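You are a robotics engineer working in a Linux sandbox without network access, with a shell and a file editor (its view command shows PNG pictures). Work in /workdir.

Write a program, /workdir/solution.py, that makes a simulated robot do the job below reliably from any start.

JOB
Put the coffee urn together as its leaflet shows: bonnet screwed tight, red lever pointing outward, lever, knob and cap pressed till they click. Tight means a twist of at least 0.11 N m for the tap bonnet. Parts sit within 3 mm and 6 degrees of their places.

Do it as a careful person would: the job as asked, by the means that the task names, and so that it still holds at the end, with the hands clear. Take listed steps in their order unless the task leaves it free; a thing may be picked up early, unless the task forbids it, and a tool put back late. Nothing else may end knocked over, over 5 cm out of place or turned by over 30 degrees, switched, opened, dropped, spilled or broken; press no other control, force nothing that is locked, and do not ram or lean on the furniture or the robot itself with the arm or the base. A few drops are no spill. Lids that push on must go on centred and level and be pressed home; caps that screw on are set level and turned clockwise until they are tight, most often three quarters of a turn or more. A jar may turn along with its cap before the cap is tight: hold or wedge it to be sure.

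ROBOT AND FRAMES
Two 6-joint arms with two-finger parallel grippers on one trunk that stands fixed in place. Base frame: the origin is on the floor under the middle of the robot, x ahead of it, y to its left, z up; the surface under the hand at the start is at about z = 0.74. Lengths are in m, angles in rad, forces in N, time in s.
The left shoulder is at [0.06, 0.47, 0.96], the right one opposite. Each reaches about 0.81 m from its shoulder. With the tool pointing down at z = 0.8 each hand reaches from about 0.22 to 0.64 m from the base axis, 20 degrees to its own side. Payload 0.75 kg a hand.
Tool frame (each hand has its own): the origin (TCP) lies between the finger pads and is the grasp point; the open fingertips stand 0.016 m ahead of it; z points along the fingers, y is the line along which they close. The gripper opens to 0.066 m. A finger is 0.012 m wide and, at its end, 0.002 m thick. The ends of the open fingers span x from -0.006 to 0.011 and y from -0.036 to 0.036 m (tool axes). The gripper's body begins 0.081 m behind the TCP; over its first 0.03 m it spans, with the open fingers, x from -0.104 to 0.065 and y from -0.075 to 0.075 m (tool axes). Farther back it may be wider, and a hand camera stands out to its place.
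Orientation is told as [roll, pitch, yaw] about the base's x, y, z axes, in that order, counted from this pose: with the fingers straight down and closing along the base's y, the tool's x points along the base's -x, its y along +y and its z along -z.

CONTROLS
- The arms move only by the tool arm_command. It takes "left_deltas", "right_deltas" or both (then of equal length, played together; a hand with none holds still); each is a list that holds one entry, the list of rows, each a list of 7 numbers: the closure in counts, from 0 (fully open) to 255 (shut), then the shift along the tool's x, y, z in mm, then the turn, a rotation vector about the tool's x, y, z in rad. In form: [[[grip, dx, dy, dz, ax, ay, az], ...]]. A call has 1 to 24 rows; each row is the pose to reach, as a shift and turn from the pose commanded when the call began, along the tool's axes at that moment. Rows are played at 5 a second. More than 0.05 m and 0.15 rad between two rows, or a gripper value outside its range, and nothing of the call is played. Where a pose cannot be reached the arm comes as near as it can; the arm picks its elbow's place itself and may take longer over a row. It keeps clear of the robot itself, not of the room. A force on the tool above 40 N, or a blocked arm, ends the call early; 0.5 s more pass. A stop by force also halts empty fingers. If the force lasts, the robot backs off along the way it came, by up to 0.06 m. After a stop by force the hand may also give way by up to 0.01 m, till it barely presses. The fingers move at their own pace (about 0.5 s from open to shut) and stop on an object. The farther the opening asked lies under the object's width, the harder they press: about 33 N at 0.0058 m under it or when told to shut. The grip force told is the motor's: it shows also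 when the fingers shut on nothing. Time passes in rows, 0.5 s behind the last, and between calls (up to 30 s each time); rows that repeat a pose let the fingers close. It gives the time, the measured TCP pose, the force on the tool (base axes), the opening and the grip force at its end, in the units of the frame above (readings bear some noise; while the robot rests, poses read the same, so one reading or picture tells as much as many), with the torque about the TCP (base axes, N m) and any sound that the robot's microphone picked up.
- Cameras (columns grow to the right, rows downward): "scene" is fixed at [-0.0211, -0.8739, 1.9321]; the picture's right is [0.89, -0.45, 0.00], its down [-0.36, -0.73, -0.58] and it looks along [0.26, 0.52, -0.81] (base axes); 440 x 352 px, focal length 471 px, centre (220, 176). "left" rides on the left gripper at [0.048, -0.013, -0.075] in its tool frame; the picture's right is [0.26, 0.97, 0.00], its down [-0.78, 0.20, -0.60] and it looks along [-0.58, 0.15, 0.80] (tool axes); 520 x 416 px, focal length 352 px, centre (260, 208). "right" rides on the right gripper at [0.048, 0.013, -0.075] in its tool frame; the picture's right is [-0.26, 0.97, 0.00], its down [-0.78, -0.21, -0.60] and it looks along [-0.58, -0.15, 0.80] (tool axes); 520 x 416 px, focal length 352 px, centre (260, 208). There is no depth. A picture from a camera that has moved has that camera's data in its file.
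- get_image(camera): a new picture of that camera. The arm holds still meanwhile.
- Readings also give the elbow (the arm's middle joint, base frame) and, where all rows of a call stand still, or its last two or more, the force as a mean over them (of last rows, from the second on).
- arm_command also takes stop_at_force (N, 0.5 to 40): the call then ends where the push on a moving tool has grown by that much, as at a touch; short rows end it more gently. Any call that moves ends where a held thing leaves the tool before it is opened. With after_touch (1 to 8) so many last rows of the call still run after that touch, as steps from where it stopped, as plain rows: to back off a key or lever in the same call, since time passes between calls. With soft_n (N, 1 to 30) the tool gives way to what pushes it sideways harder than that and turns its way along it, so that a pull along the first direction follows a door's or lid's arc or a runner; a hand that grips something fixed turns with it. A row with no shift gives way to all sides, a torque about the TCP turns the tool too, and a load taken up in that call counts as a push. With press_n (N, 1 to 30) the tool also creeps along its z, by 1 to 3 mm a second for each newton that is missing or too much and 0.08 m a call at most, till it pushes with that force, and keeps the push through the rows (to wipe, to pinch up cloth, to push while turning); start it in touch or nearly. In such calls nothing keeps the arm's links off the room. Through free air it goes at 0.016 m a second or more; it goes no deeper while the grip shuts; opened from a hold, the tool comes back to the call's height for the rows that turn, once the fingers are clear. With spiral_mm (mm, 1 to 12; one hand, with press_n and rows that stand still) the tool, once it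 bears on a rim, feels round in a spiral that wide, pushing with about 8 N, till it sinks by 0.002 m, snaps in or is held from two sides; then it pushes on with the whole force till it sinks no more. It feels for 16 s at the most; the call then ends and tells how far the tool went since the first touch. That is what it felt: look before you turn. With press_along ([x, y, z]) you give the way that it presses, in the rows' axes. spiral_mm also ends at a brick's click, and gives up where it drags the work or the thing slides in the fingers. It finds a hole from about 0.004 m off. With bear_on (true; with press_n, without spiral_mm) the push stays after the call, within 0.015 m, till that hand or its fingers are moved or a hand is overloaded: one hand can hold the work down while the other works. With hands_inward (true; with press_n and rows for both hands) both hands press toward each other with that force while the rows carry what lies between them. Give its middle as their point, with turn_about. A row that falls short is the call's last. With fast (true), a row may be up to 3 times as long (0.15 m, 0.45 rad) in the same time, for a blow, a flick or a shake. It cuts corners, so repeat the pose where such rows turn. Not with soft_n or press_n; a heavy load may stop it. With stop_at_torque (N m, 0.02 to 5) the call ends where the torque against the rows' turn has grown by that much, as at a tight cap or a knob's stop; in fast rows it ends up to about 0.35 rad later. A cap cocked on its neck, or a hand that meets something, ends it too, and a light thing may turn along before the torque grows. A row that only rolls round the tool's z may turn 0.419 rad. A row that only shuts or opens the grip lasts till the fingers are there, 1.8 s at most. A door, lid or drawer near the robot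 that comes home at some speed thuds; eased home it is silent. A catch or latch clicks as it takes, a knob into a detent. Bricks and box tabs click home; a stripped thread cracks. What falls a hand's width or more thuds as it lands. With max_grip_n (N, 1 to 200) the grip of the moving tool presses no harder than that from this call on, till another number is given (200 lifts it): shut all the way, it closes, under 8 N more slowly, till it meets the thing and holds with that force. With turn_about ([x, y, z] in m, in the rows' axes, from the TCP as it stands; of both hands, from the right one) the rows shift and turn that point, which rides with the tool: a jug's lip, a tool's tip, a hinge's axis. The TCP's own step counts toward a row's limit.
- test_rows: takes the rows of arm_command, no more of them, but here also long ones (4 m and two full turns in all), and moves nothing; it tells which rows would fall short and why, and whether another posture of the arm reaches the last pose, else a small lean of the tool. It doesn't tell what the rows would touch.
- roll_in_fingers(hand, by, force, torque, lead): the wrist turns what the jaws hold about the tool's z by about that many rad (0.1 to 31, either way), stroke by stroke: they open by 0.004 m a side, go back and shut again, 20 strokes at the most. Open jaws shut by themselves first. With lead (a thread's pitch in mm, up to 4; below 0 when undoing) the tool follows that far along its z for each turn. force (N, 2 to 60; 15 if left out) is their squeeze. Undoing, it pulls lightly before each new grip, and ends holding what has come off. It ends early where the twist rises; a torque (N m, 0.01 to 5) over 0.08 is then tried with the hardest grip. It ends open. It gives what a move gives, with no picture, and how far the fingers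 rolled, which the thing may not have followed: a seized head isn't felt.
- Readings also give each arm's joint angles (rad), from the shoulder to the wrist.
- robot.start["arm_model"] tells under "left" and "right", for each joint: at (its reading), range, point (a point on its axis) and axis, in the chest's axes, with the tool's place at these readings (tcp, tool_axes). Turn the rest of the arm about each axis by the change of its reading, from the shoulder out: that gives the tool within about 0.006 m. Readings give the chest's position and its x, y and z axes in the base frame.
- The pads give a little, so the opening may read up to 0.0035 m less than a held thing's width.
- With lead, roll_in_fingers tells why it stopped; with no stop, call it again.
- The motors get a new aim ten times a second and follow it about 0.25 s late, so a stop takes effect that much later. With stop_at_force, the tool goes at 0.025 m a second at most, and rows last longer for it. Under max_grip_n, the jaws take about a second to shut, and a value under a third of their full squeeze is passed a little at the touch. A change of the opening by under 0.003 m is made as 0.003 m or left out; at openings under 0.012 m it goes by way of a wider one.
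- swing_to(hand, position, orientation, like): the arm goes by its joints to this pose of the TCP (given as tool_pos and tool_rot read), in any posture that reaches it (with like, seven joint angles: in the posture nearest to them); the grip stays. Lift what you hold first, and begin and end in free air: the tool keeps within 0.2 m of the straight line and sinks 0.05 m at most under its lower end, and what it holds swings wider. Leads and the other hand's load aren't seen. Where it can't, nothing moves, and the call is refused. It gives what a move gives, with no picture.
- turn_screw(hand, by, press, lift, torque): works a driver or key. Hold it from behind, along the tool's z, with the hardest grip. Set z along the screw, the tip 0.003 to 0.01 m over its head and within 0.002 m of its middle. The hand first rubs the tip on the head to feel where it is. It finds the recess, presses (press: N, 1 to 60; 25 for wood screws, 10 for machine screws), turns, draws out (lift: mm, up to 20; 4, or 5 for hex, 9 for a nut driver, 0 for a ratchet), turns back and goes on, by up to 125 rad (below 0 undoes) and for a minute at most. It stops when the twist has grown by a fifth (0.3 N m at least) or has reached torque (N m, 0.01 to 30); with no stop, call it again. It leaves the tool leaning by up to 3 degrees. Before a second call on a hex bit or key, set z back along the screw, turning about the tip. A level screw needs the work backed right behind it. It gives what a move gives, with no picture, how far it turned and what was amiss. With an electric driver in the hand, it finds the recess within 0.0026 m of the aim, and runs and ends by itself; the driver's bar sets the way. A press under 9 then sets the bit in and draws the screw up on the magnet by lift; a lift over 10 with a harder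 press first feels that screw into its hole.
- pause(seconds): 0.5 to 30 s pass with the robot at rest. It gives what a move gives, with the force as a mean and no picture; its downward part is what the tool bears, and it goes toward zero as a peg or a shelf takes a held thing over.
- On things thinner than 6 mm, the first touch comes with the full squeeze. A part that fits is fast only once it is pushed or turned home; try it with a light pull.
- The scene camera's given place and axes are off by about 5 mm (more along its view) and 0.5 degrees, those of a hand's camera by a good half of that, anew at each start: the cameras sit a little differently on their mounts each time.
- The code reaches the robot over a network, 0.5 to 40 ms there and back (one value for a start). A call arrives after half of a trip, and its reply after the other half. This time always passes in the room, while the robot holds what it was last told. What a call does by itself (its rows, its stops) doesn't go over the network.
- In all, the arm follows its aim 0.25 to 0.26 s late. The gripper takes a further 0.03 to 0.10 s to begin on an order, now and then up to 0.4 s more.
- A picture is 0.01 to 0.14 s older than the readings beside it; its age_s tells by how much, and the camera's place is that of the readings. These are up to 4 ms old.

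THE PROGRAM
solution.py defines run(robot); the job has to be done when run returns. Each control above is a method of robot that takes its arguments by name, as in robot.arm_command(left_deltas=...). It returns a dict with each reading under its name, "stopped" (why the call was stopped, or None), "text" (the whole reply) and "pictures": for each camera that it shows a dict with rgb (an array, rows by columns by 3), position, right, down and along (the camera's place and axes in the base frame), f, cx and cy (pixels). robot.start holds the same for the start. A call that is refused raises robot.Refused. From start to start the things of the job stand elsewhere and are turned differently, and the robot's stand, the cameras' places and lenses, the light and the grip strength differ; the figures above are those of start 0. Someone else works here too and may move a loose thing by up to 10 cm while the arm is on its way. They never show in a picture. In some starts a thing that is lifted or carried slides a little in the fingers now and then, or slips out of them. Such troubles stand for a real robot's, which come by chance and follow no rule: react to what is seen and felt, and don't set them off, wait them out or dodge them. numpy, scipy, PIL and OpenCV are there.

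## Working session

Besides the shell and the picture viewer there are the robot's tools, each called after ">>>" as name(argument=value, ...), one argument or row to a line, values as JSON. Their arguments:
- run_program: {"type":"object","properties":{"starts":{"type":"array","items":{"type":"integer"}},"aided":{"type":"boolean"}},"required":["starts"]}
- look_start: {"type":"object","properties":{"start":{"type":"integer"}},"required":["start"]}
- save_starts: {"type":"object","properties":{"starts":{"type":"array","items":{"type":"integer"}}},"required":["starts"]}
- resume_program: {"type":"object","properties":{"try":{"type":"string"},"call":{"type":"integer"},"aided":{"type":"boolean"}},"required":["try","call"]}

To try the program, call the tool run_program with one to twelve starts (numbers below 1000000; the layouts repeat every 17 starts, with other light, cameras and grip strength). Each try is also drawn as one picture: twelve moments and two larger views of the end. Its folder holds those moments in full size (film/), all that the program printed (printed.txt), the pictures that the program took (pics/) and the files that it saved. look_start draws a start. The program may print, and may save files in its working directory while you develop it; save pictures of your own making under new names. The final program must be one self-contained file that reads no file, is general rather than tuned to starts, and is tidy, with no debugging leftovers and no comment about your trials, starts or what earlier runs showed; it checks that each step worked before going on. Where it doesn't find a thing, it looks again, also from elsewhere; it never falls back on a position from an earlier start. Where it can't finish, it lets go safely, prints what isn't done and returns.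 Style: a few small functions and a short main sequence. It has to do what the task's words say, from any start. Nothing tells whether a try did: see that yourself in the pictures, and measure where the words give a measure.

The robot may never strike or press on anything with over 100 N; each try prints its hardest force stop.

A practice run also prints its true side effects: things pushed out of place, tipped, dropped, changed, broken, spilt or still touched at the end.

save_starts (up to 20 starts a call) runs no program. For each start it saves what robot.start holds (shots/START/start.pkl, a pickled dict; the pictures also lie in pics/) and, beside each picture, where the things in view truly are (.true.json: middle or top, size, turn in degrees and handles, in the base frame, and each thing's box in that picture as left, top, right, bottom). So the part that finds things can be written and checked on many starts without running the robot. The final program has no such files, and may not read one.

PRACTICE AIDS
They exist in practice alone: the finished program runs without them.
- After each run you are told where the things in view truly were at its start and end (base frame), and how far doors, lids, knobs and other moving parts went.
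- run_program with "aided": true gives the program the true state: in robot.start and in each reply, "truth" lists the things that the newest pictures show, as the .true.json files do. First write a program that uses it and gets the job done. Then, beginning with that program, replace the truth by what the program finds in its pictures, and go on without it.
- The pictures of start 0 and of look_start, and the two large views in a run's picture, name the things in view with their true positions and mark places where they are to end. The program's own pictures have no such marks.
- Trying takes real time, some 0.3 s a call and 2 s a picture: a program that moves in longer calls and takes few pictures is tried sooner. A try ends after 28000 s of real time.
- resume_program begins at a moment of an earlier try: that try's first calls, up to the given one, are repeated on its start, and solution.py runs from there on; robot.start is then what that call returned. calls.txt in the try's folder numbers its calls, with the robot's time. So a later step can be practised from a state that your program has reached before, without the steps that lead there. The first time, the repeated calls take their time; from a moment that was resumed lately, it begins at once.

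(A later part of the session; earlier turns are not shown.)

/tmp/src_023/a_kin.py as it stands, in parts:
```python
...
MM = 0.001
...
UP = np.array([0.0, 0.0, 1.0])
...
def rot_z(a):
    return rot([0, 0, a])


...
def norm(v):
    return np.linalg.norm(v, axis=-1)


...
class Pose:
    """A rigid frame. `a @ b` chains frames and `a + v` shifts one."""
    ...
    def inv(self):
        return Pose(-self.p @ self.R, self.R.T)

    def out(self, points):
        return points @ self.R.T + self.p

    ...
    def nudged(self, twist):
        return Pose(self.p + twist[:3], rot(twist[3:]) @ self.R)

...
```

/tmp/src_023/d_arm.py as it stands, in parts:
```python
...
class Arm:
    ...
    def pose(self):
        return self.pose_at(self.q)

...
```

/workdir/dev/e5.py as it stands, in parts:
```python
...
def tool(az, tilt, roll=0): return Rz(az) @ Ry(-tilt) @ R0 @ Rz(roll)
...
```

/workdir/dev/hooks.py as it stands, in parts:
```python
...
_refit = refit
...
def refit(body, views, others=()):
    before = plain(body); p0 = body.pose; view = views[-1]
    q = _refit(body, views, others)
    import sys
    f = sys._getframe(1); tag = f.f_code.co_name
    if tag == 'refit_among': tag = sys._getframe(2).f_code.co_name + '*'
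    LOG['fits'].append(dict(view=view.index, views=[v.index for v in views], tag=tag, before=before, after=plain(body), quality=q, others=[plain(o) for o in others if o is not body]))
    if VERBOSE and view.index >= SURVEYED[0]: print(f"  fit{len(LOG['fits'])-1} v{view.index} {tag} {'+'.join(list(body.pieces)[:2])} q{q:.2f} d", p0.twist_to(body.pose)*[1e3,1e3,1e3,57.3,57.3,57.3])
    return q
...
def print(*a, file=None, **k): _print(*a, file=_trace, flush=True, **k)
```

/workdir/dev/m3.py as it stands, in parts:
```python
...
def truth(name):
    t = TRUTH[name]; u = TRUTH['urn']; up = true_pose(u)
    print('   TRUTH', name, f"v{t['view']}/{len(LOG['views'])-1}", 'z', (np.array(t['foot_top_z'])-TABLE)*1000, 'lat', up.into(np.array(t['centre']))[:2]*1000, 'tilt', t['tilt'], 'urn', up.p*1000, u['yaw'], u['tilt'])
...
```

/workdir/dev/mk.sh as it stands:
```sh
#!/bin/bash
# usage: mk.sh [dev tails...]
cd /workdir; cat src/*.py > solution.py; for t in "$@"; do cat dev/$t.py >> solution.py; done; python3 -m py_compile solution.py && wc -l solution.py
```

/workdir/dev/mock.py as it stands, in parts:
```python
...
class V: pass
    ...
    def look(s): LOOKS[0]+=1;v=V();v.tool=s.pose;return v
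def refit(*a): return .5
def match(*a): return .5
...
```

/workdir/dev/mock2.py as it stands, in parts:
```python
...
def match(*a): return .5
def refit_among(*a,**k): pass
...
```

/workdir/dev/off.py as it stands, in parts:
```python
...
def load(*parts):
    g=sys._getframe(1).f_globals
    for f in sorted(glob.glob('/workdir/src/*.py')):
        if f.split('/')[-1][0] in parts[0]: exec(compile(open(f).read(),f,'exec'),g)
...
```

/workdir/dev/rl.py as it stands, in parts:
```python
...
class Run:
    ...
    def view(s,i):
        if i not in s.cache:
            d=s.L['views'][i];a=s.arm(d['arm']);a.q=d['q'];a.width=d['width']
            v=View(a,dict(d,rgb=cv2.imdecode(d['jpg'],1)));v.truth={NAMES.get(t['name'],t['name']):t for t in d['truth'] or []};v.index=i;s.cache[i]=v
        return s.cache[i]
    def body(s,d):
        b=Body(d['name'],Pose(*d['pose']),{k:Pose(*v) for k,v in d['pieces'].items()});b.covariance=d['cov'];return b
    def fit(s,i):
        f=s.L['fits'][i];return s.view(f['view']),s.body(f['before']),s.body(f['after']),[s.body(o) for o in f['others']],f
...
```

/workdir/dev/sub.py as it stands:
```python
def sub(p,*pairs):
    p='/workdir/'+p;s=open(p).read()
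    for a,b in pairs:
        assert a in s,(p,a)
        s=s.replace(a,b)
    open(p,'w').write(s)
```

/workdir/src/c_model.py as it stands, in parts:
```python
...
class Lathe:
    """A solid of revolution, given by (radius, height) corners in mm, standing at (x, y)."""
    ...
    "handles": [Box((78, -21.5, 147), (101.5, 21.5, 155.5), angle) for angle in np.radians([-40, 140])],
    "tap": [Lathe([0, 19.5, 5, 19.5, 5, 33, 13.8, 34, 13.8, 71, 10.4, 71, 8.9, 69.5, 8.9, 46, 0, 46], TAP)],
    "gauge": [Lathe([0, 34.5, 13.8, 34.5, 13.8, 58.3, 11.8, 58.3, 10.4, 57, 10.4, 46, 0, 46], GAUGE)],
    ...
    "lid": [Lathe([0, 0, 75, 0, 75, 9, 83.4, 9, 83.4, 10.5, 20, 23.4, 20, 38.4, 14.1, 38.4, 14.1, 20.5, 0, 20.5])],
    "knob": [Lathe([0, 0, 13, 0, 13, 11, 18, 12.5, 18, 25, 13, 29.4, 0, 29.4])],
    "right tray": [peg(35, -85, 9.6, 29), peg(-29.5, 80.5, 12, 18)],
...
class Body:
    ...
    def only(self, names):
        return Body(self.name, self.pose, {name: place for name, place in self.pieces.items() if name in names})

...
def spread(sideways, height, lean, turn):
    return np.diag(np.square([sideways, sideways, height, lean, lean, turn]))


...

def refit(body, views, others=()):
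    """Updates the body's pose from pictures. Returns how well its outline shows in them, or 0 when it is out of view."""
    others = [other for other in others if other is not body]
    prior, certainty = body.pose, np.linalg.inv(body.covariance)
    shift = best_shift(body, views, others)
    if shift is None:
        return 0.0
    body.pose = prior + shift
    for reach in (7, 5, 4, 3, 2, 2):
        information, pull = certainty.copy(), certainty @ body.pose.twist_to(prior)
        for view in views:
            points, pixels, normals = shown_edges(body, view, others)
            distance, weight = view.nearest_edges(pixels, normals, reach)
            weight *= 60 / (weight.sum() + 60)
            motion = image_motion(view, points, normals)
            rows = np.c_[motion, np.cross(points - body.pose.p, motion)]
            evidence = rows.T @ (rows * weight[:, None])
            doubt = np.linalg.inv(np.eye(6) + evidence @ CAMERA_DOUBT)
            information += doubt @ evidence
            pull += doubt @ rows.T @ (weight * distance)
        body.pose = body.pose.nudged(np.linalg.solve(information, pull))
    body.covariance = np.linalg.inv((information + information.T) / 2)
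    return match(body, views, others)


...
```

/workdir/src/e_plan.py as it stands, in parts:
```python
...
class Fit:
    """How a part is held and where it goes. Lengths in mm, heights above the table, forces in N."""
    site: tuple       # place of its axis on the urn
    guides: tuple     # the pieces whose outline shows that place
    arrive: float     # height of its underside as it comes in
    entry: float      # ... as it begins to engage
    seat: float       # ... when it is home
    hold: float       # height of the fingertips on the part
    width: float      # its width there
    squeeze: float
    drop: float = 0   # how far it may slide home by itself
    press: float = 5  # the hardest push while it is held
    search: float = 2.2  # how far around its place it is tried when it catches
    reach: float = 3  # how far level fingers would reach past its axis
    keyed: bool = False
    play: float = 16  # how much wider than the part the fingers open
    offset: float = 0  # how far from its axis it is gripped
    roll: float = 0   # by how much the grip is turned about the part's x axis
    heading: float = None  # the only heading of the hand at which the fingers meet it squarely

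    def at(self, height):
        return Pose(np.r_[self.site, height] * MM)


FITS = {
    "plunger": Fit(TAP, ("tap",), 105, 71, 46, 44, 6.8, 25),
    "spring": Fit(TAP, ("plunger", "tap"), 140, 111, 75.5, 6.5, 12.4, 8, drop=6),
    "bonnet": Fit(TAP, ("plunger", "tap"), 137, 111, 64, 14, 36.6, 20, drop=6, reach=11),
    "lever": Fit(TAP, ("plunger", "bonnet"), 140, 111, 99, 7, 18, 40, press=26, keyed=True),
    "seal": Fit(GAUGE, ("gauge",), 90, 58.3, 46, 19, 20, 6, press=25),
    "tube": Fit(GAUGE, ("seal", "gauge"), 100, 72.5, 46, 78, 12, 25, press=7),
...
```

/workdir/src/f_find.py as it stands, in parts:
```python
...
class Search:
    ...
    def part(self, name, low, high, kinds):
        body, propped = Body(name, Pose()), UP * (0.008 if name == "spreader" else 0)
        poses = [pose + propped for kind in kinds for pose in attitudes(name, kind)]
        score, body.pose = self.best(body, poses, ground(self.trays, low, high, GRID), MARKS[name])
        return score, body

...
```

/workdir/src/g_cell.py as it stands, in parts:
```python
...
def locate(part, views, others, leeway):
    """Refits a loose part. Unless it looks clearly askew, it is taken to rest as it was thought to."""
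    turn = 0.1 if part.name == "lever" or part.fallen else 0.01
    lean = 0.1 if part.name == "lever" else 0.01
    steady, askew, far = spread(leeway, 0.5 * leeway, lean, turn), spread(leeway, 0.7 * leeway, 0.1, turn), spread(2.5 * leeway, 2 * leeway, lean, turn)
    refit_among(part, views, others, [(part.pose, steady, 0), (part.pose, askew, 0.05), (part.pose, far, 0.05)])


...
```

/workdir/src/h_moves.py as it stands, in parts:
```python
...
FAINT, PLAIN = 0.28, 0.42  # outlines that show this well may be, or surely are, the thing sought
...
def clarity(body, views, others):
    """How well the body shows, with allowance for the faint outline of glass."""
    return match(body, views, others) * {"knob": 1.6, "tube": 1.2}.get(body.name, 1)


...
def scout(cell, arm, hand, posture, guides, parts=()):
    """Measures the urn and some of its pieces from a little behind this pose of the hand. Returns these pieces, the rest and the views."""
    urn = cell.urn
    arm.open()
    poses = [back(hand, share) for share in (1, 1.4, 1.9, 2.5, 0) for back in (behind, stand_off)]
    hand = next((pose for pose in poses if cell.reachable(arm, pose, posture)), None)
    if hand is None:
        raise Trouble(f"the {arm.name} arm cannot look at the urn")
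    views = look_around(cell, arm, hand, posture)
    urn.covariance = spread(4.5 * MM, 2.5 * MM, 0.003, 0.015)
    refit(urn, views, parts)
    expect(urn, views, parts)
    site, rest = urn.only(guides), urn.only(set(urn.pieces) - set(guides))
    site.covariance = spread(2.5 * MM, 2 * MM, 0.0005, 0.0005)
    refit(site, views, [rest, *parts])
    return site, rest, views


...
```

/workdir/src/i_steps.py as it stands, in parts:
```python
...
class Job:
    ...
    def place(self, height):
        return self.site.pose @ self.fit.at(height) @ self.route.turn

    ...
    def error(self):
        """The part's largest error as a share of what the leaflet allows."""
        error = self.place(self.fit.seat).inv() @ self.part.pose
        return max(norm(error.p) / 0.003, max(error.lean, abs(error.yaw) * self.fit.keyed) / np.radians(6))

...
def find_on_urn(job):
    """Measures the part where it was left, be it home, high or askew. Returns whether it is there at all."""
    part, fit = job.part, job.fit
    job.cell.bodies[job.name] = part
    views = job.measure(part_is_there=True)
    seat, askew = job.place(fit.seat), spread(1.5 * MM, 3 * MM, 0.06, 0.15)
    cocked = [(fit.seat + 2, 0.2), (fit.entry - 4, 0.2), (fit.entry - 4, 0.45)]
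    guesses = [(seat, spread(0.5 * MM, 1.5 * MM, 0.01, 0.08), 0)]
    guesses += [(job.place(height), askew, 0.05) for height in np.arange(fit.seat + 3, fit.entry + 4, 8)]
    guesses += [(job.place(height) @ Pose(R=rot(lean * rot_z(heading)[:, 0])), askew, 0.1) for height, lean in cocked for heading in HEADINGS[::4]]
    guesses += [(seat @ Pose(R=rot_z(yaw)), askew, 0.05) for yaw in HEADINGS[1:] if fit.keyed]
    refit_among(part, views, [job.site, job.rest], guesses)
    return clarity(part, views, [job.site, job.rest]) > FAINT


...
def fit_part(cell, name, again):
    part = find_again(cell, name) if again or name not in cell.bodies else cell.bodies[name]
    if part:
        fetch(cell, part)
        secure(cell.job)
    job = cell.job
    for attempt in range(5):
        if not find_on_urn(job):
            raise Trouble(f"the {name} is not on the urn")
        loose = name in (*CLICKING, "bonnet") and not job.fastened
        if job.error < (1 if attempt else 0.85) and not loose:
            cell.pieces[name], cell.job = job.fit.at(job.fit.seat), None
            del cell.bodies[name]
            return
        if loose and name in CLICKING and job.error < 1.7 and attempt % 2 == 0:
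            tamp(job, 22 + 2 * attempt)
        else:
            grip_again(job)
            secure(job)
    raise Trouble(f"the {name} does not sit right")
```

```bash
cd /workdir; python3 - <<'E'
import sys; sys.path.insert(0,'dev')
from sub import sub
sub('src/c_model.py',("Lathe([0, 0, 13, 0, 13, 11, 18, 12.5, 18, 25, 13, 29.4, 0, 29.4])","Lathe([0, 0, 11.5, 0, 13.3, 1.7, 13.3, 11, 18, 11, 18, 24.8, 13, 29.7, 0, 29.7])"),
 ("5, 33, 13.8, 34, 13.8, 71","5, 35.5, 13.6, 35.5, 13.8, 71"))
E
cd dev; cat > t39.py <<'E'
# replay the first two check_hold fits of a part with the present shapes
from rl import *
name=sys.argv[1]
for d in sorted(sum((glob.glob(f'/workdir/runs/{r}_*/log.pkl') for r in sys.argv[2:]),[])):
    r=Run(d.split('/')[-2]);F=[i for i,f in enumerate(r.L['fits']) if f['tag']=='check_hold*' and name in f['after']['pieces']];out=[];hold=None
    for a,b in list(zip(F[::2],F[1::2]))[:2]:
        v,b0,b1,o,f=r.fit(a);_,w0,w1,_,g=r.fit(b)
        if hold is None: hold=v.tool.inv()@b0.pose
        p=b0.pose=w0.pose=v.tool@hold
        qa=refit(b0,[v],o);qb=refit(w0,[v],o)
        out.append(f"{qa:.2f}/{qb:.2f} (was {f['quality']:.2f}/{g['quality']:.2f}) {((b0.pose.p-p.p)*1e3).round().astype(int)}{((w0.pose.p-p.p)*1e3).round().astype(int)}")
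    print(d.split('/')[-2][-3:],' | '.join(out))
E
python3 t39.py knob 022 023 027
```

```text
t68 0.24/0.27 (was 0.22/0.27) [0 0 1][ 2 -1  1] | 0.34/0.46 (was 0.35/0.34) [1 0 1][ 2 -2  1]
t69 0.32/0.32 (was 0.23/0.24) [0 0 0][0 0 0] | 0.41/0.40 (was 0.24/0.34) [0 0 0][ 1 -1  0]
t71 0.27/0.34 (was 0.30/0.36) [ 0  0 -1][-2  2  3] | 0.31/0.31 (was 0.15/0.19) [ 0  0 -1][ 0  0 -1]
t72 0.40/0.40 (was 0.26/0.28) [ 0 -1  0][ 0 -1  0] | 0.47/0.47 (was 0.36/0.36) [ 0 -1  0][ 0 -1  0]
t73 0.38/0.38 (was 0.26/0.29) [0 0 0][0 0 0] | 0.47/0.47 (was 0.34/0.35) [0 0 0][0 0 0]
t74 0.37/0.39 (was 0.27/0.33) [ 0  0 -1][ 0 -1 -2] | 0.47/0.47 (was 0.39/0.39) [ 0 -1 -1][ 1 -1 -1]
t75 
t77 
t70 0.41/0.41 (was 0.33/0.33) [0 0 0][0 0 0] | 0.49/0.49 (was 0.35/0.35) [0 0 0][0 0 0]
t76 0.30/0.32 (was 0.21/0.26) [0 0 0][ 1 -1  0] | 0.42/0.44 (was 0.28/0.34) [0 0 0][ 0 -1  0]
t78 0.31/0.31 (was 0.21/0.23) [0 0 0][ 1 -1  0] | 0.45/0.44 (was 0.26/0.35) [0 0 0][ 0 -1  0]
t79 0.33/0.34 (was 0.22/0.27) [1 0 1][1 0 1] | 0.42/0.42 (was 0.32/0.32) [1 0 1][1 0 1]
t80 0.30/0.31 (was 0.20/0.25) [ 0 -1 -1][ 1 -1 -1] | 0.40/0.39 (was 0.32/0.32) [ 0 -1  0][ 1 -1 -1]
t81 0.29/0.29 (was 0.23/0.23) [0 0 0][1 0 0] | 0.44/0.44 (was 0.31/0.33) [0 0 0][1 0 0]
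t82 0.28/0.31 (was 0.23/0.24) [0 0 1][ 1 -1  0] | 0.46/0.45 (was 0.30/0.33) [1 0 1][1 0 1]
t83 
t84 0.33/0.34 (was 0.27/0.30) [0 0 0][-1  0  0] | 0.41/0.41 (was 0.25/0.32) [0 0 0][ 1 -1  0]
t88 0.37/0.38 (was 0.27/0.33) [0 0 0][0 0 0] | 0.52/0.51 (was 0.38/0.38) [0 0 0][0 0 0]
t92 0.25/0.26 (was 0.22/0.20) [0 0 0][0 0 0] | 0.40/0.38 (was 0.23/0.32) [0 0 0][ 1 -1  0]
t94 0.34/0.35 (was 0.23/0.28) [0 0 0][0 0 0] | 0.50/0.49 (was 0.34/0.39) [0 0 0][0 0 0]
124 0.46/0.46 (was 0.45/0.45) [0 0 0][0 0 0] | 0.47/0.47 (was 0.46/0.46) [0 0 0][0 0 0]
125 0.25/0.28 (was 0.22/0.29) [ 0  0 -1][ 0 -1 -1] | 0.37/0.36 (was 0.26/0.34) [ 0 -1 -1][ 1 -2 -1]
126 0.34/0.35 (was 0.24/0.29) [0 0 0][ 1 -1  0] | 0.40/0.40 (was 0.32/0.32) [0 0 0][ 1 -1  0]
127 0.31/0.31 (was 0.21/0.23) [0 0 0][0 0 0] | 0.41/0.41 (was 0.29/0.31) [0 0 0][0 0 0]
128 0.34/0.34 (was 0.26/0.28) [0 0 0][0 0 0] | 0.48/0.49 (was 0.37/0.39) [0 0 0][0 0 0]
129 0.29/0.30 (was 0.20/0.23) [ 0  0 -1][ 0  0 -1] | 0.39/0.40 (was 0.29/0.30) [0 0 0][0 0 0]
130 0.27/0.28 (was 0.20/0.21) [0 1 0][-1  1  0] | 0.39/0.40 (was 0.30/0.30) [0 1 0][-1  1  0]
131 0.28/0.30 (was 0.22/0.25) [0 0 0][0 1 0] | 0.35/0.42 (was 0.31/0.33) [0 0 0][-1  1  0]
```

```bash
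cd /workdir/dev; cat > t40.py <<'E'
from rl import *
load('defgh')
name=sys.argv[1];R=dict(first=[],second=[],absent=[],seated=[],empty=[])
for d in sorted(sum((glob.glob(f'/workdir/runs/{r}_*/log.pkl') for r in sys.argv[2:]),[])):
    r=Run(d.split('/')[-2]);F=r.L['fits'];seen=set()
    for i,f in enumerate(F):
        if name in f['after']['pieces'] and len(f['after']['pieces'])==1 and f['view']>40 and f['view'] not in seen and f['tag'] in('locate*','find_on_urn*'):
            seen.add(f['view']);v,b0,b1,o,_=r.fit(i);V=[r.view(k) for k in f['views']];p=b0.pose
            if f['tag']=='locate*':
                locate(b0,V,o,3*MM/len(V));R['first' if len(V)==1 else 'second'].append(match(b0,V[-1:],o))
                if len(V)==1:
                    for a in (0,2,4):
                        b0.pose=p+.055*rot_z(a)[:,0];locate(b0,V,o,3*MM);R['absent'].append(match(b0,V,o))
            else:
                R['seated'].append(refit(b0,V,o))
                k=[j for j in range(i) if F[j]['tag']=='scout' and F[j]['view']<f['view']-4][-1];_,_,site,oo,g=r.fit(k);V=[r.view(k) for k in g['views']];b0.pose=site.pose@FITS[name].at(FITS[name].seat)
                refit_among(b0,V,[site,*oo],[(b0.pose+h*UP,spread(1.5*MM,3*MM,.06,.15),0) for h in (0,.005,.01)],1);R['empty'].append(match(b0,V,[site,*oo]))
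for k,v in R.items(): print(k,len(v),np.percentile(v,[0,10,50,90,100]).round(2).tolist())
E
python3 t40.py knob 022 023 027 & python3 t40.py tube 023 027 > /tmp/a.txt; wait; echo tube; cat /tmp/a.txt
```

```text
first 30 [0.23, 0.25, 0.44, 0.57, 0.62]
second 60 [0.21, 0.27, 0.41, 0.55, 0.59]
absent 90 [0.0, 0.0, 0.12, 0.23, 0.43]
seated 26 [0.34, 0.35, 0.39, 0.43, 0.48]
empty 26 [0.16, 0.16, 0.19, 0.33, 0.44]
tube
first 19 [0.29, 0.3, 0.39, 0.57, 0.6]
second 30 [0.0, 0.15, 0.39, 0.51, 0.54]
absent 57 [0.01, 0.03, 0.11, 0.35, 0.42]
seated 19 [0.32, 0.41, 0.49, 0.55, 0.56]
empty 19 [0.14, 0.16, 0.2, 0.22, 0.23]
```

```bash
cd /workdir; python3 - <<'E'
import sys; sys.path.insert(0,'dev')
from sub import sub
sub('src/c_model.py',
('''def refit(body, views, others=()):
    """Updates the body's pose from pictures. Returns how well its outline shows in them, or 0 when it is out of view."""
    others = [other for other in others if other is not body]
''','''def refit(body, views, others=(), together=False):
    """Updates the body's pose from pictures, if need be together with the others that hide parts of it.
    Returns how well its outline shows, or 0 when it is out of view."""
    def move(pose):
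        for other in others if together else ():
            other.pose = pose @ body.pose.inv() @ other.pose
        body.pose = pose

    others = [other for other in others if other is not body]
'''),
("    body.pose = prior + shift\n","    move(prior + shift)\n"),
("        body.pose = body.pose.nudged(np.linalg.solve(information, pull))\n","        move(body.pose.nudged(np.linalg.solve(information, pull)))\n"))
sub('src/h_moves.py',
("    refit(urn, views, parts)\n","    refit(urn, views, parts, together=True)\n"),
("    refit(site, views, [rest, *parts])\n","    refit(site, views, [rest, *parts], together=True)\n"),
('{"knob": 1.6, "tube": 1.2}','{"knob": 1.3, "tube": 1.2}'))
sub('src/e_plan.py',
("    keyed: bool = False\n","    share: float = 0.85  # of the allowed error, above which it is worth another try\n    keyed: bool = False\n"),
("press=26, keyed=True)","press=26, share=0.5, keyed=True)"),
("90, 58.3, 46, 19, 20, 6, press=25)","90, 58.3, 45, 19, 20, 6, press=25, share=0.45)"))
sub('src/i_steps.py',
('''        """The part's largest error as a share of what the leaflet allows."""
        error = self.place(self.fit.seat).inv() @ self.part.pose
        return max(norm(error.p) / 0.003,''','''        """The part's largest error as a share of what is allowed. It cannot really be under its seat."""
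        error = self.place(self.fit.seat).inv() @ self.part.pose
        error.p[2] *= 1 if error.p[2] > 0 else 0.3
        return max(norm(error.p) / 0.003,'''),
("    return clarity(part, views, [job.site, job.rest]) > FAINT\n","    return match(part, views, [job.site, job.rest]) > FAINT\n"),
("job.error < (1 if attempt else 0.85) and not loose","job.error < (job.fit.share if attempt < 2 else 1) and not loose"))
sub('dev/hooks.py',("def refit(body, views, others=()):","def refit(body, views, others=(), **k):"),("q = _refit(body, views, others)","q = _refit(body, views, others, **k)"))
sub('dev/mock.py',("def refit(*a): return .5","def refit(*a,**k): return .5"))
E
cd dev; cat > t41.py <<'E'
# replay the on-urn inspections (scout + first guess) with the present code
from rl import *
load('defgh')
import collections
D=collections.defaultdict(list)
for d in sorted(sum((glob.glob(f'/workdir/runs/{r}_*/log.pkl') for r in sys.argv[2:]),[])):
    r=Run(d.split('/')[-2]);F=r.L['fits']
    for i,f in enumerate(F):
        if f['tag']=='find_on_urn*' and F[i-1]['tag']=='scout' and list(f['after']['pieces'])[0] in sys.argv[1].split(','):
            v,urn,_,parts,g=r.fit(i-2);V=[r.view(k) for k in g['views']];name=parts[0].name;fit=FITS[name]
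            for n in urn.pieces:
                if n in FITS: urn.pieces[n]=FITS[n].at(FITS[n].seat)
            parts[0].pose=urn.pose@fit.at(fit.seat)@Pose(R=urn.pose.R.T@parts[0].pose.R)
            q=refit(urn,V,parts,together=True);site,rest=urn.only(fit.guides),urn.only(set(urn.pieces)-set(fit.guides));site.covariance=spread(2.5*MM,2*MM,.0005,.0005)
            refit(site,V,[rest,*parts],together=True);part=parts[0];seat=part.pose;askew=spread(1.5*MM,3*MM,.06,.15)
            refit_among(part,V,[site,rest],[(seat,spread(.5*MM,1.5*MM,.01,.08),0)]+[(seat+UP*(h-fit.seat)*MM,askew,.05) for h in np.arange(fit.seat+3,fit.entry+4,8)])
            e=seat.inv()@part.pose;t=v.truth.get(name) or V[0].truth.get(name)
            if t: D[name].append((d.split('/')[-2][-3:],round(t['centre'][2]*1000),t['tilt'],round(e.p[2]*1e3,1),round(norm(e.p[:2])*1e3,1),round(np.degrees(e.lean),1),round(q,2)))
for n,L in D.items():
    z0=np.median([e[1] for e in L]);G=np.array([e[3:] for e in L if e[1]==z0 and e[2]%180<5])
    print(n,len(G),'z,lat,lean,q  min',G.min(0).tolist(),'med',np.median(G,0).round(2).tolist(),'max',G.max(0).tolist());print('   off:',' '.join(str([e[0],int(e[1]-z0),e[2],*map(float,e[3:6])]) for e in L if not(e[1]==z0 and e[2]%180<5)))
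E
python3 t41.py bonnet,seal,tube,lever 022 023 027 > /tmp/a.txt & python3 t41.py lid,cap,knob,spring 022 023 027; wait; cat /tmp/a.txt
```

```text
spring 30 z,lat,lean,q  min [-3.0, 0.1, 0.1, 0.58] med [-0.3, 0.55, 0.25, 0.62] max [1.4, 1.4, 2.5, 0.65]
   off: 
cap 23 z,lat,lean,q  min [-1.4, 0.0, 0.1, 0.46] med [0.5, 0.2, 0.2, 0.57] max [1.1, 0.9, 0.7, 0.63]
   off: ['t71', 1, 1, 0.2, 0.4, 0.3] ['t74', 1, 0, -1.4, 0.7, 0.3] ['t70', 2, 0, 1.0, 0.2, 0.1] ['t81', 1, 0, 0.5, 0.4, 0.5] ['t88', 2, 0, 1.2, 0.4, 0.2] ['127', 2, 0, -0.5, 0.4, 0.3] ['129', 2, 0, 0.3, 0.2, 0.1] ['131', 2, 0, 1.5, 0.4, 0.4]
lid 26 z,lat,lean,q  min [-1.8, 0.0, 0.1, 0.43] med [-0.55, 0.6, 0.3, 0.5] max [1.1, 0.9, 0.8, 0.56]
   off: ['t71', 4, 3, 4.9, 3.6, 2.8] ['127', 5, 6, 1.5, 5.8, 5.0]
knob 25 z,lat,lean,q  min [-1.3, 0.2, 0.1, 0.37] med [-0.9, 0.5, 0.4, 0.47] max [-0.3, 0.9, 0.6, 0.56]
   off: ['t70', 1, 0, 0.5, 0.5, 0.3]
bonnet 29 z,lat,lean,q  min [-1.0, 0.0, 0.1, 0.55] med [-0.4, 0.3, 0.5, 0.61] max [0.9, 1.9, 2.7, 0.66]
   off: ['t75', -1, 15, -0.2, 1.5, 7.8] ['t75', -1, 15, -0.1, 1.8, 7.5] ['t75', 8, 14, 3.3, 1.0, 6.2] ['t75', 8, 14, 3.3, 0.9, 5.7] ['t75', -63, 90, -1.9, 0.4, 0.2] ['t75', -63, 90, 46.9, 2.1, 1.0]
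lever 26 z,lat,lean,q  min [-1.4, 0.0, 0.0, 0.51] med [-0.25, 0.2, 0.2, 0.6] max [1.1, 0.6, 0.9, 0.63]
   off: ['t68', 0, 6, -0.0, 0.7, 0.3] ['t69', -2, 8, -1.4, 0.6, 0.4] ['t77', 0, 6, -0.3, 0.4, 0.2] ['t76', 0, 6, 0.9, 0.2, 0.5] ['t76', -2, 7, -1.1, 0.3, 0.2] ['t76', 0, 6, 2.2, 0.3, 3.5] ['t78', -2, 8, -2.4, 1.2, 0.6] ['t88', -2, 9, -2.1, 0.8, 0.5]
seal 23 z,lat,lean,q  min [-0.4, 0.1, 0.1, 0.33] med [0.3, 0.4, 0.3, 0.56] max [1.4, 5.0, 3.5, 0.63]
   off: ['t74', 10, 14, 9.9, 2.9, 3.6] ['t74', 0, 6, 1.8, 1.3, 3.2] ['t79', 4, 0, 4.1, 0.3, 0.1] ['t81', 1, 8, 2.1, 1.4, 4.7] ['t84', 7, 45, -4.8, 0.5, 0.3] ['t84', 4, 4, 4.6, 0.7, 0.9] ['t84', 4, 4, 4.6, 0.8, 0.8] ['t92', 7, 22, 6.0, 2.8, 4.5] ['124', 2, 6, 1.8, 0.7, 0.7] ['126', 7, 26, 1.5, 0.8, 0.6] ['128', 7, 39, -2.5, 1.6, 4.0] ['128', 2, 7, 0.8, 0.6, 0.7]
tube 26 z,lat,lean,q  min [-2.3, 0.2, 0.2, 0.5] med [-1.45, 0.4, 0.4, 0.56] max [0.1, 1.8, 1.0, 0.63]
   off: 
```

```bash
cd /workdir; echo 'FITS["lever"].share = 0.3' > dev/strict.py; dev/mk.sh hooks tr strict; cp -r src /tmp/src_028
```

```text
2008 solution.py
```

>>> run_program(
  starts=[132,133,134,135,136,137,138,139,140,143],
  aided=true,
)

```text
start 132: the program ran to its end; ended at 2058 s after 1123 calls; force stops 0; side effects: none; picture: runs/028_start132/film.png
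truly, at the start (base frame, m): coffee urn middle [0.556, 0.036, 0.827], turned -89.0 degrees; pump tube middle [0.648, -0.453, 0.813], turned -124.0 degrees; grounds basket middle [0.537, -0.251, 0.768], turned -89.0 degrees; water spreader middle [0.362, 0.357, 0.762], turned 168.0 degrees; urn lid middle [0.589, 0.384, 0.764], turned 8.0 degrees; tap plunger middle [0.298, -0.222, 0.773], turned 107.0 degrees; tap spring middle [0.621, -0.369, 0.752], turned -16.0 degrees; gauge seal middle [0.465, -0.372, 0.757], turned 146.0 degrees; gauge tube middle [0.505, -0.35, 0.805], turned -90.0 degrees; sight knob middle [0.371, 0.476, 0.758], turned 11.0 degrees; tap bonnet middle [0.433, -0.281, 0.761], turned 172.0 degrees; tap lever middle [0.33, -0.154, 0.754], turned -88.0 degrees; gauge cap middle [0.405, -0.451, 0.748], turned 175.0 degrees; parts tray middle [0.47, -0.265, 0.755], turned -90.0 degrees
truly, at the end (base frame, m): coffee urn middle [0.553, 0.032, 0.827], turned -84.0 degrees; water spreader middle [0.577, 0.059, 0.905], turned -108.0 degrees; urn lid middle [0.576, 0.061, 0.927], turned 36.0 degrees; gauge seal middle [0.589, -0.064, 0.8], turned 119.0 degrees; gauge tube middle [0.589, -0.064, 0.847], turned -121.0 degrees; sight knob middle [0.576, 0.061, 0.952], turned -64.0 degrees; tap bonnet middle [0.445, 0.047, 0.821], turned -112.0 degrees; gauge cap middle [0.589, -0.064, 0.904], turned 113.0 degrees; parts tray middle [0.508, 0.381, 0.746], turned -94.0 degrees; parts tray middle [0.47, -0.265, 0.755], turned -90.0 degrees
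knob: the left arm did not get where it should | The urn is assembled. | END t2051/2058 14:35:07

start 133: the simulator could not run this start; take another

start 134: the program ran to its end; ended at 1433 s after 559 calls; force stops 0; side effects: none; picture: runs/028_start134/film.png
truly, at the start (base frame, m): coffee urn middle [0.55, -0.011, 0.827], turned -104.0 degrees; pump tube middle [0.376, -0.341, 0.817], turned 72.0 degrees; grounds basket middle [0.55, -0.27, 0.768], turned -90.0 degrees; water spreader middle [0.394, 0.332, 0.762], turned 56.0 degrees; urn lid middle [0.576, 0.348, 0.763], turned -93.0 degrees; tap plunger middle [0.353, -0.214, 0.777], turned -97.0 degrees; tap spring middle [0.458, -0.427, 0.752], turned -1.0 degrees; gauge seal middle [0.425, -0.479, 0.749], turned 9.0 degrees; gauge tube middle [0.505, -0.4, 0.805], turned -90.0 degrees; sight knob middle [0.422, 0.453, 0.758], turned -126.0 degrees; tap bonnet middle [0.341, -0.415, 0.761], turned 114.0 degrees; tap lever middle [0.314, -0.181, 0.754], turned 4.0 degrees; gauge cap middle [0.492, -0.357, 0.752], turned 52.0 degrees; parts tray middle [0.513, 0.337, 0.746], turned -93.0 degrees; parts tray middle [0.47, -0.315, 0.755], turned -90.0 degrees
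truly, at the end (base frame, m): coffee urn middle [0.55, -0.011, 0.827], turned -104.0 degrees; pump tube middle [0.376, -0.341, 0.817], turned 72.0 degrees; grounds basket middle [0.55, -0.27, 0.768], turned -90.0 degrees; water spreader middle [0.394, 0.332, 0.762], turned 56.0 degrees; urn lid middle [0.576, 0.348, 0.763], turned -93.0 degrees; tap plunger middle [0.454, 0.039, 0.819], turned -14.0 degrees; tap spring middle [0.454, 0.04, 0.824], turned -55.0 degrees; gauge seal middle [0.425, -0.479, 0.749], turned 9.0 degrees; gauge tube middle [0.505, -0.4, 0.805], turned -90.0 degrees; sight knob middle [0.422, 0.453, 0.758], turned -126.0 degrees; tap bonnet middle [0.154, -0.144, 0.064], turned 37.0 degrees; tap lever middle [0.314, -0.181, 0.754], turned 4.0 degrees; gauge cap middle [0.492, -0.357, 0.752], turned 52.0 degrees; parts tray middle [0.47, -0.315, 0.755], turned -90.0 degrees; parts tray middle [0.513, 0.337, 0.746], turned -93.0 degrees
 right arm did not get where it should | bonnet: the bonnet is not where it was | bonnet: the bonnet was not found | bonnet: the bonnet was not found | bonnet: the bonnet is not where it was | bonnet: the bonnet was not found | bonnet: the bonnet was not found | bonnet: the bonnet was not found | Not done: bonnet, lever, seal, tube, cap, pump, basket, spreader, lid, knob. | END t1433/1427 14:18:43

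start 135: the simulator could not run this start; take another

start 136: the simulator could not run this start; take another

start 137: the simulator could not run this start; take another

start 138: the simulator could not run this start; take another

start 139: the program ran to its end; ended at 1821 s after 1016 calls; force stops 0; side effects: none; picture: runs/028_start139/film.png
truly, at the start (base frame, m): coffee urn middle [0.518, -0.118, 0.827], turned -72.0 degrees; pump tube middle [0.551, -0.486, 0.817], turned 40.0 degrees; grounds basket middle [0.5, -0.37, 0.768], turned -90.0 degrees; water spreader middle [0.36, 0.175, 0.761], turned -82.0 degrees; urn lid middle [0.503, 0.263, 0.763], turned -82.0 degrees; tap plunger middle [0.39, -0.335, 0.777], turned -90.0 degrees; tap spring middle [0.29, -0.446, 0.752], turned -101.0 degrees; gauge seal middle [0.367, -0.392, 0.757], turned 71.0 degrees; gauge tube middle [0.455, -0.5, 0.805], turned -90.0 degrees; sight knob middle [0.345, 0.28, 0.758], turned -87.0 degrees; tap bonnet middle [0.308, -0.587, 0.757], turned 134.0 degrees; tap lever middle [0.254, -0.32, 0.753], turned -80.0 degrees; gauge cap middle [0.389, -0.521, 0.752], turned 160.0 degrees; parts tray middle [0.444, 0.24, 0.746], turned -82.0 degrees; parts tray middle [0.42, -0.415, 0.755], turned -90.0 degrees
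truly, at the end (base frame, m): coffee urn middle [0.516, -0.119, 0.827], turned -73.0 degrees; urn lid middle [0.533, -0.086, 0.927], turned -123.0 degrees; gauge seal middle [0.571, -0.205, 0.8], turned -126.0 degrees; gauge tube middle [0.571, -0.205, 0.847], turned -25.0 degrees; sight knob middle [0.533, -0.086, 0.952], turned -51.0 degrees; tap bonnet middle [0.408, -0.125, 0.821], turned 85.0 degrees; tap lever middle [0.391, -0.13, 0.849], turned -73.0 degrees; gauge cap middle [0.571, -0.205, 0.904], turned 112.0 degrees; parts tray middle [0.419, -0.415, 0.755], turned -90.0 degrees; parts tray middle [0.444, 0.24, 0.746], turned -82.0 degrees
lever: the lever does not sit right | The urn is assembled. | END t1813/1821 14:30:38

start 140: the simulator could not run this start; take another

start 143: the program ran to its end; ended at 1769 s after 973 calls; force stops 0; side effects: none; picture: runs/028_start143/film.png
truly, at the start (base frame, m): coffee urn middle [0.531, -0.044, 0.827], turned -92.0 degrees; pump tube middle [0.349, -0.468, 0.817], turned -1.0 degrees; grounds basket middle [0.481, -0.314, 0.768], turned -4.0 degrees; water spreader middle [0.342, 0.245, 0.761], turned -96.0 degrees; urn lid middle [0.503, 0.294, 0.763], turned -96.0 degrees; tap plunger middle [0.246, -0.483, 0.773], turned -143.0 degrees; tap spring middle [0.428, -0.531, 0.748], turned -157.0 degrees; gauge seal middle [0.411, -0.455, 0.757], turned -177.0 degrees; gauge tube middle [0.455, -0.45, 0.805], turned -90.0 degrees; sight knob middle [0.328, 0.383, 0.758], turned 22.0 degrees; tap bonnet middle [0.561, -0.543, 0.757], turned -123.0 degrees; tap lever middle [0.251, -0.249, 0.753], turned 49.0 degrees; gauge cap middle [0.286, -0.442, 0.752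], turned 178.0 degrees; parts tray middle [0.439, 0.286, 0.746], turned -96.0 degrees; parts tray middle [0.42, -0.365, 0.755], turned -90.0 degrees
truly, at the end (base frame, m): coffee urn middle [0.529, -0.048, 0.827], turned -88.0 degrees; water spreader middle [0.554, -0.021, 0.905], turned 9.0 degrees; urn lid middle [0.554, -0.02, 0.927], turned -36.0 degrees; gauge seal middle [0.559, -0.145, 0.8], turned 146.0 degrees; gauge tube middle [0.559, -0.145, 0.847], turned -42.0 degrees; sight knob middle [0.554, -0.02, 0.952], turned 101.0 degrees; tap bonnet middle [0.423, -0.026, 0.821], turned -168.0 degrees; tap lever middle [0.406, -0.026, 0.849], turned -88.0 degrees; gauge cap middle [0.559, -0.145, 0.904], turned -41.0 degrees; parts tray middle [0.42, -0.365, 0.755], turned -90.0 degrees; parts tray middle [0.439, 0.286, 0.746], turned -96.0 degrees
cap: the cap is not where it was | The urn is assembled. | END t1761/1769 14:28:03
```

```bash
cd /workdir; ls -la runs/028_start133 runs/028_start135 | head -20; sed -n '/== bonnet/,$p' runs/028_start134/trace.txt | grep -v "  fit" | cut -c1-260 | head -24; echo ----; sed -n '/== knob/,$p' runs/028_start132/trace.txt | grep -v "  fit" | cut -c1-220 | head -16; grep -h "jump" runs/028_start13[24]/trace.txt | cut -c1-170 | head -20
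```

```text
runs/028_start133:
total 112
drwxr-xr-x   4 agent agent  4096 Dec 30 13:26 .
drwxr-xr-x 118 agent agent  4096 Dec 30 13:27 ..
drwxr-xr-x   2 agent agent  4096 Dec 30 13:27 .link
drwxr-xr-x   2 agent agent  4096 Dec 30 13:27 pics
-rw-r--r--   1 agent agent     0 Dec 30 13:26 printed.txt
-rw-r--r--   1 agent agent 96583 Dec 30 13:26 solution.py
-rw-r--r--   1 agent agent     0 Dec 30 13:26 trace.txt

runs/028_start135:
total 112
drwxr-xr-x   4 agent agent  4096 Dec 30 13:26 .
drwxr-xr-x 118 agent agent  4096 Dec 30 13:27 ..
drwxr-xr-x   2 agent agent  4096 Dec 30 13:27 .link
drwxr-xr-x   2 agent agent  4096 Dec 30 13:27 pics
-rw-r--r--   1 agent agent     0 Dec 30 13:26 printed.txt
-rw-r--r--   1 agent agent 96583 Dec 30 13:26 solution.py
-rw-r--r--   1 agent agent     0 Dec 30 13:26 trace.txt
== bonnet t258/99 13:45:49
 route right c2.1 tilt 40 None
  expect urn v40 0.60
  jump r True [ 60.8  29.7  72.4 -33.0  52.2  59.4] [ -24.3  -12.3  154.5 -111.2  -37.9   62.8] None
  expect bonnet v41 0.60
  expect bonnet v42 0.57
 grip w36.0 g18.0
  jump r False [  -6.6  -12.0  154.1 -104.9  -26.7   70.9] [ 60.1  41.9  43.5 -28.3  65.4  49.4] None
  TEXT 294.3 None ["right hand out of reach, approached as far as the arm can: row 10 (row 10: the arm can't take that pose from this posture; short by 0.038 m and 0.052 "]
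  jump r False [ 12.1   2.6 122.9 -87.8  -0.7  69.7] [ 60.1  41.9  43.5 -28.3  65.4  49.4] None
bonnet: the right arm did not get where it should
  jump r False [  12.2   -5.7  130.0 -105.0   -1.1   94.2] [  47.2   34.6   84.4   31.8   85.8 -134.1] None
  hold err [ 0.1 -1.1  1.9] lean 0/1 w36.0
 lowered r left [0.6 0.5 6.2] F [1.9 2.1 2.8]
  TEXT 326.9 None ['heard: thud']
STOCK t385/434 13:50:42 missing [] ["bonnet off 234 fallen True {'name': 'tap bonnet', 'centre': [0.154, -0.144, 0.064], 'size': [0.038, 0.038, 0.034], 'yaw': 37.0, 'tilt': 90, 'foot_top_z': [0.041, 0.088], 'view': 63}"]
== bonnet t385/434 13:50:42
  expect bonnet v65 0.30
 EXAM bonnet v65 q0.30 lean 80/90 at [ 273.0 -102.0  761.0] err [119.0  42.0 697.0] tv65
  TEXT 488.7 None ["left hand out of reach, approached as far as the arm can: row 4 (row 4: the arm would meet the robot's body; short by 0.006 m and 0.0 rad)"]
  expect bonnet v67 0.25
 EXAM bonnet v67 q0.25 lean 91/90 at [244.0  76.0 758.0] err [ 90.0 220.0 694.0] tv67
 route right c3.3 tilt 40 [360.0  -0.0 740.0]
  expect bonnet v68 0.10
----
== knob t1441/1679 14:25:08
 route left c0.9 tilt 40 None
  expect urn v169 0.61
  jump l True [43.5 27.5 71.3 -7.9 41.6 -1.0] [  23.7  -38.1  139.9  137.4  -56.3 -117.7] None
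  expect knob v170 0.56
  expect knob v171 0.51
 grip w34.4 g31.0
  jump l False [ 20.3  -6.6 149.4  98.2 -29.4 -69.5] [40.5 37.0 50.2 -5.8 52.3 -4.6] None
  TEXT 1717.2 None ["left hand out of reach, approached as far as the arm can: row 13 (row 13: the arm can't take that pose from this posture; short by 0.01 m and 0.035 ra"]
  jump l False [ 27.4   8.9 114.1  72.7  -0.9 -58.2] [40.5 37.0 50.2 -5.8 52.3 -4.6] None
knob: the left arm did not get where it should
  jump l False [ 27.2  -6.3 129.1  63.2   0.3 -48.7] [  34.1   36.2   96.2   38.2   66.0 -133.4] None
  hold err [ 2.6 -1.1 -0.7] lean 1/1 w34.4
 lowered l left [-1.2 -1.4  2.9] F [-2.4  2.9  5.0]
STOCK t1800/1850 14:29:16 missing [] []
== knob t1800/1850 14:29:16
  jump l True [43.5 27.5 71.3 -7.9 41.6 -1.0] [  23.7  -38.1  139.9  137.4  -56.3 -117.7] None
  jump l False [ 20.3  -6.6 149.4  98.2 -29.4 -69.5] [40.5 37.0 50.2 -5.8 52.3 -4.6] None
  jump l False [ 27.4   8.9 114.1  72.7  -0.9 -58.2] [40.5 37.0 50.2 -5.8 52.3 -4.6] None
  jump l False [ 27.2  -6.3 129.1  63.2   0.3 -48.7] [  34.1   36.2   96.2   38.2   66.0 -133.4] None
  jump r True [ 60.8  29.7  72.4 -33.0  52.2  59.4] [ -24.3  -12.3  154.5 -111.2  -37.9   62.8] None
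  jump r False [  -6.6  -12.0  154.1 -104.9  -26.7   70.9] [ 60.1  41.9  43.5 -28.3  65.4  49.4] None
  jump r False [ 12.1   2.6 122.9 -87.8  -0.7  69.7] [ 60.1  41.9  43.5 -28.3  65.4  49.4] None
  jump r False [  12.2   -5.7  130.0 -105.0   -1.1   94.2] [  47.2   34.6   84.4   31.8   85.8 -134.1] None
```

```bash
cd /workdir; for s in 132 139 143; do echo "# $s"; sed -n '/== lever/,/== seal/p' runs/028_start$s/trace.txt | grep -E "INSPECT|AGAIN|TAMP|snap|MOVED|^lever|grip w" | cut -c1-170; done; sed -n '/== cap/,/== pump/p' runs/028_start143/trace.txt | grep -v "  fit" | cut -c1-170 | head -12
```

```text
# 132
 grip w16.6 g31.5
 grip w17.0 g30.8
  TEXT 841.8 None ['heard: snap']
 INSPECT lever True 0.07 d[-0.1  0.0  0.1] lean 0.3 yaw -0 fast True TRUE v87 d[0.3 1.2 0.1] tilt 0 yaw 0 urn [578.0  60.0] -85.0 0
# 139
 grip w16.6 g28.4
 grip w16.9 g27.8
  TEXT 740.5 None ['heard: snap']
 INSPECT lever True 2.73 d[-0.2 -0.1 -0.7] lean 2.3 yaw 16 fast True TRUE v82 d[-0.9  4.7  0.1] tilt 0 yaw 17 urn [534.0 -86.0] -73.0 0
 AGAIN
 grip w17.1 g28.2
 INSPECT lever True 2.76 d[0.5 0.1 0.1] lean 1.5 yaw 17 fast True TRUE v84 d[-0.9  4.7  0.1] tilt 0 yaw 17 urn [534.0 -86.0] -73.0 0
 AGAIN
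 grip w17.1 g27.6
 INSPECT lever True 2.81 d[ 0.4  0.2 -0.3] lean 0.9 yaw 17 fast True TRUE v86 d[-0.9  4.7  0.1] tilt 0 yaw 17 urn [534.0 -86.0] -73.0 0
 AGAIN
 grip w16.9 g27.7
 INSPECT lever True 2.74 d[0.4 0.1 0.3] lean 1.3 yaw 16 fast True TRUE v88 d[-0.7  5.6  0.1] tilt 0 yaw 17 urn [534.0 -86.0] -73.0 0
 AGAIN
 grip w16.9 g27.7
 INSPECT lever True 2.34 d[ 0.5 -0.0  1.7] lean 4.3 yaw 14 fast True TRUE v90 d[-0.9  4.7  0.1] tilt 6 yaw 15 urn [534.0 -86.0] -73.0 0
 AGAIN
 grip w16.9 g28.2
lever: the lever does not sit right
 INSPECT lever True 0.14 d[ 0.4  0.1 -0.0] lean 0.3 yaw -1 fast True TRUE v113 d[-0.2  0.3  0.1] tilt 6 yaw -1 urn [534.0 -86.0] -73.0 0
 INSPECT lever True 0.17 d[0.4 0.1 0.3] lean 0.2 yaw -1 fast True TRUE v115 d[-0.2  0.3  0.1] tilt 6 yaw -1 urn [534.0 -86.0] -73.0 0
# 143
 grip w16.9 g31.0
  TEXT 758.5 None ['heard: snap']
 INSPECT lever True 0.22 d[-0.3 -0.2 -1.1] lean 0.2 yaw -1 fast True TRUE v80 d[-0.4 -0.1  0.1] tilt 0 yaw 0 urn [554.0 -23.0] -89.0 0
== cap t994/942 14:06:10
 route right c1.1 tilt 20 None
  expect urn v102 0.53
  expect cap v103 0.66
  MOVED cap v103->v104 [39.0 50.0  0.0] to [ 325.0 -392.0  752.0] tilt 0
  expect cap v104 0.02
cap: the cap is not where it was
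STOCK t1082/1130 14:09:08 missing [] []
== cap t1082/1130 14:09:08
  expect cap v126 0.57
 EXAM cap v126 q0.57 lean 2/0 at [ 326.0 -391.0  753.0] err [1.0 1.0 1.0] tv126
 route right c0.8 tilt 20 None
```

```bash
cd /workdir; sed -n '/== lever/,/== seal/p' runs/028_start139/trace.txt | grep -vE "find_on_urn\*|scout|expect urn|watch" | cut -c1-130 | head -90
```

```text
== lever t638/97 13:55:29
 route right c2.2 tilt -20 [ 297.0 -135.0  742.0]
  fit146 v70 locate* lever q0.57 d [-0.3  0.7  0.2  1.3 -1.1  1.1]
  fit147 v70 locate* lever q0.57 d [-0.3  0.7  0.2  1.2 -1.2  1.0]
  expect lever v70 0.57
  fit148 v71 locate* lever q0.56 d [-1.5  0.0 -0.3  1.1  4.4 -0.3]
  fit149 v71 locate* lever q0.56 d [-1.5 -0.0 -0.4  1.1  4.5 -0.4]
  expect lever v71 0.57
 grip w16.6 g28.4
  fit150 v72 check_hold* lever q0.10 d [-1.2 -0.0 -1.8  0.2 -0.2  1.3]
  fit151 v72 check_hold* lever q0.22 d [-1.6 -2.1 -1.6 -0.7  0.7  0.5]
  hold err [ 0.8  5.1 -2.8] lean 14/20 w16.6
 lowered r left [ 0.6 -0.1  1.2] F [-0.8 -2.0  0.1]
 route right c0.5 tilt 0 None
  fit156 v76 locate* lever q0.32 d [-0.2 -1.5 -1.9  1.4  0.1 -0.0]
  fit157 v76 locate* lever q0.32 d [-1.1 -1.5 -1.2  1.2  0.5  0.3]
  fit158 v76 locate* lever q0.33 d [ 0.1 -1.6 -2.5  1.0  0.1  1.3]
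  expect lever v76 0.32
  fit159 v77 locate* lever q0.35 d [ 0.1 -0.2 -0.8 -0.5  2.3 -0.2]
  fit160 v77 locate* lever q0.35 d [ 0.3 -0.2 -1.0 -0.6  2.3 -0.1]
  fit161 v77 locate* lever q0.35 d [ 0.6 -0.1 -1.3 -0.5  2.1 -0.1]
  expect lever v77 0.38
 grip w16.9 g27.8
  fit164 v79 check_hold* lever q0.23 d [ 0.0  0.0 -0.4  0.0 -0.3 -2.0]
  fit165 v79 check_hold* lever q0.24 d [ 1.2  0.2 -1.5  0.6 -2.0 -1.7]
  hold err [ 1.9  5.8 -1.4] lean 0/2 w16.9
  fit166 v80 check_hold* lever q0.20 d [ 0.1  0.0 -0.1  0.1 -0.3 -0.7]
  fit167 v80 check_hold* lever q0.22 d [ 1.3  0.3 -1.2  0.6 -1.7 -0.2]
  hold err [ 1.4  5.5 -2.8] lean 0/1 w16.9
  fit168 v80 glance plunger+bonnet q0.59 d [-0.4  0.2 -0.0 -0.0 -0.0 -0.0]
 lowered r left [ 0.9 -0.3  4.4] F [-4.1 -3.1 -0.4]
 engaged h97.4 lat [ 0.9 -0.3]
  push r 2 left [ 1.3 -0.1  4.2] F [0.7 0.8 9.8] w16.9
  push r 5 left [ 2.0 -0.2  4.0] F [ 0.5 -0.2 13.1] w16.9
  push r 8 left [ 2.5 -0.3  4.0] F [ 2.2  0.0 16.7] w16.9
  push r 10 left [ 2.7 -0.1  4.0] F [-0.2 -0.1 20.1] w16.9
  TEXT 740.5 None ['heard: snap']
  push r 13 left [ 2.7 -0.4  2.9] F [-3.1 -1.0 22.2] w16.9
 INSPECT lever True 2.73 d[-0.2 -0.1 -0.7] lean 2.3 yaw 16 fast True TRUE v82 d[-0.9  4.7  0.1] tilt 0 yaw 17 urn [534.0 -86.0] -7
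 AGAIN
 grip w17.1 g28.2
 INSPECT lever True 2.76 d[0.5 0.1 0.1] lean 1.5 yaw 17 fast True TRUE v84 d[-0.9  4.7  0.1] tilt 0 yaw 17 urn [534.0 -86.0] -73.0
 AGAIN
 grip w17.1 g27.6
 INSPECT lever True 2.81 d[ 0.4  0.2 -0.3] lean 0.9 yaw 17 fast True TRUE v86 d[-0.9  4.7  0.1] tilt 0 yaw 17 urn [534.0 -86.0] -7
 AGAIN
 grip w16.9 g27.7
 INSPECT lever True 2.74 d[0.4 0.1 0.3] lean 1.3 yaw 16 fast True TRUE v88 d[-0.7  5.6  0.1] tilt 0 yaw 17 urn [534.0 -86.0] -73.0
 AGAIN
 grip w16.9 g27.7
  TEXT 874.8 None ['heard: pop']
 INSPECT lever True 2.34 d[ 0.5 -0.0  1.7] lean 4.3 yaw 14 fast True TRUE v90 d[-0.9  4.7  0.1] tilt 6 yaw 15 urn [534.0 -86.0] -7
 AGAIN
 grip w16.9 g28.2
lever: the lever does not sit right
STOCK t962/1010 14:05:04 missing [] []
== lever t962/1010 14:05:04
 INSPECT lever True 0.14 d[ 0.4  0.1 -0.0] lean 0.3 yaw -1 fast True TRUE v113 d[-0.2  0.3  0.1] tilt 6 yaw -1 urn [534.0 -86.0] -
 INSPECT lever True 0.17 d[0.4 0.1 0.3] lean 0.2 yaw -1 fast True TRUE v115 d[-0.2  0.3  0.1] tilt 6 yaw -1 urn [534.0 -86.0] -73.
== seal t1042/1010 14:05:41
```

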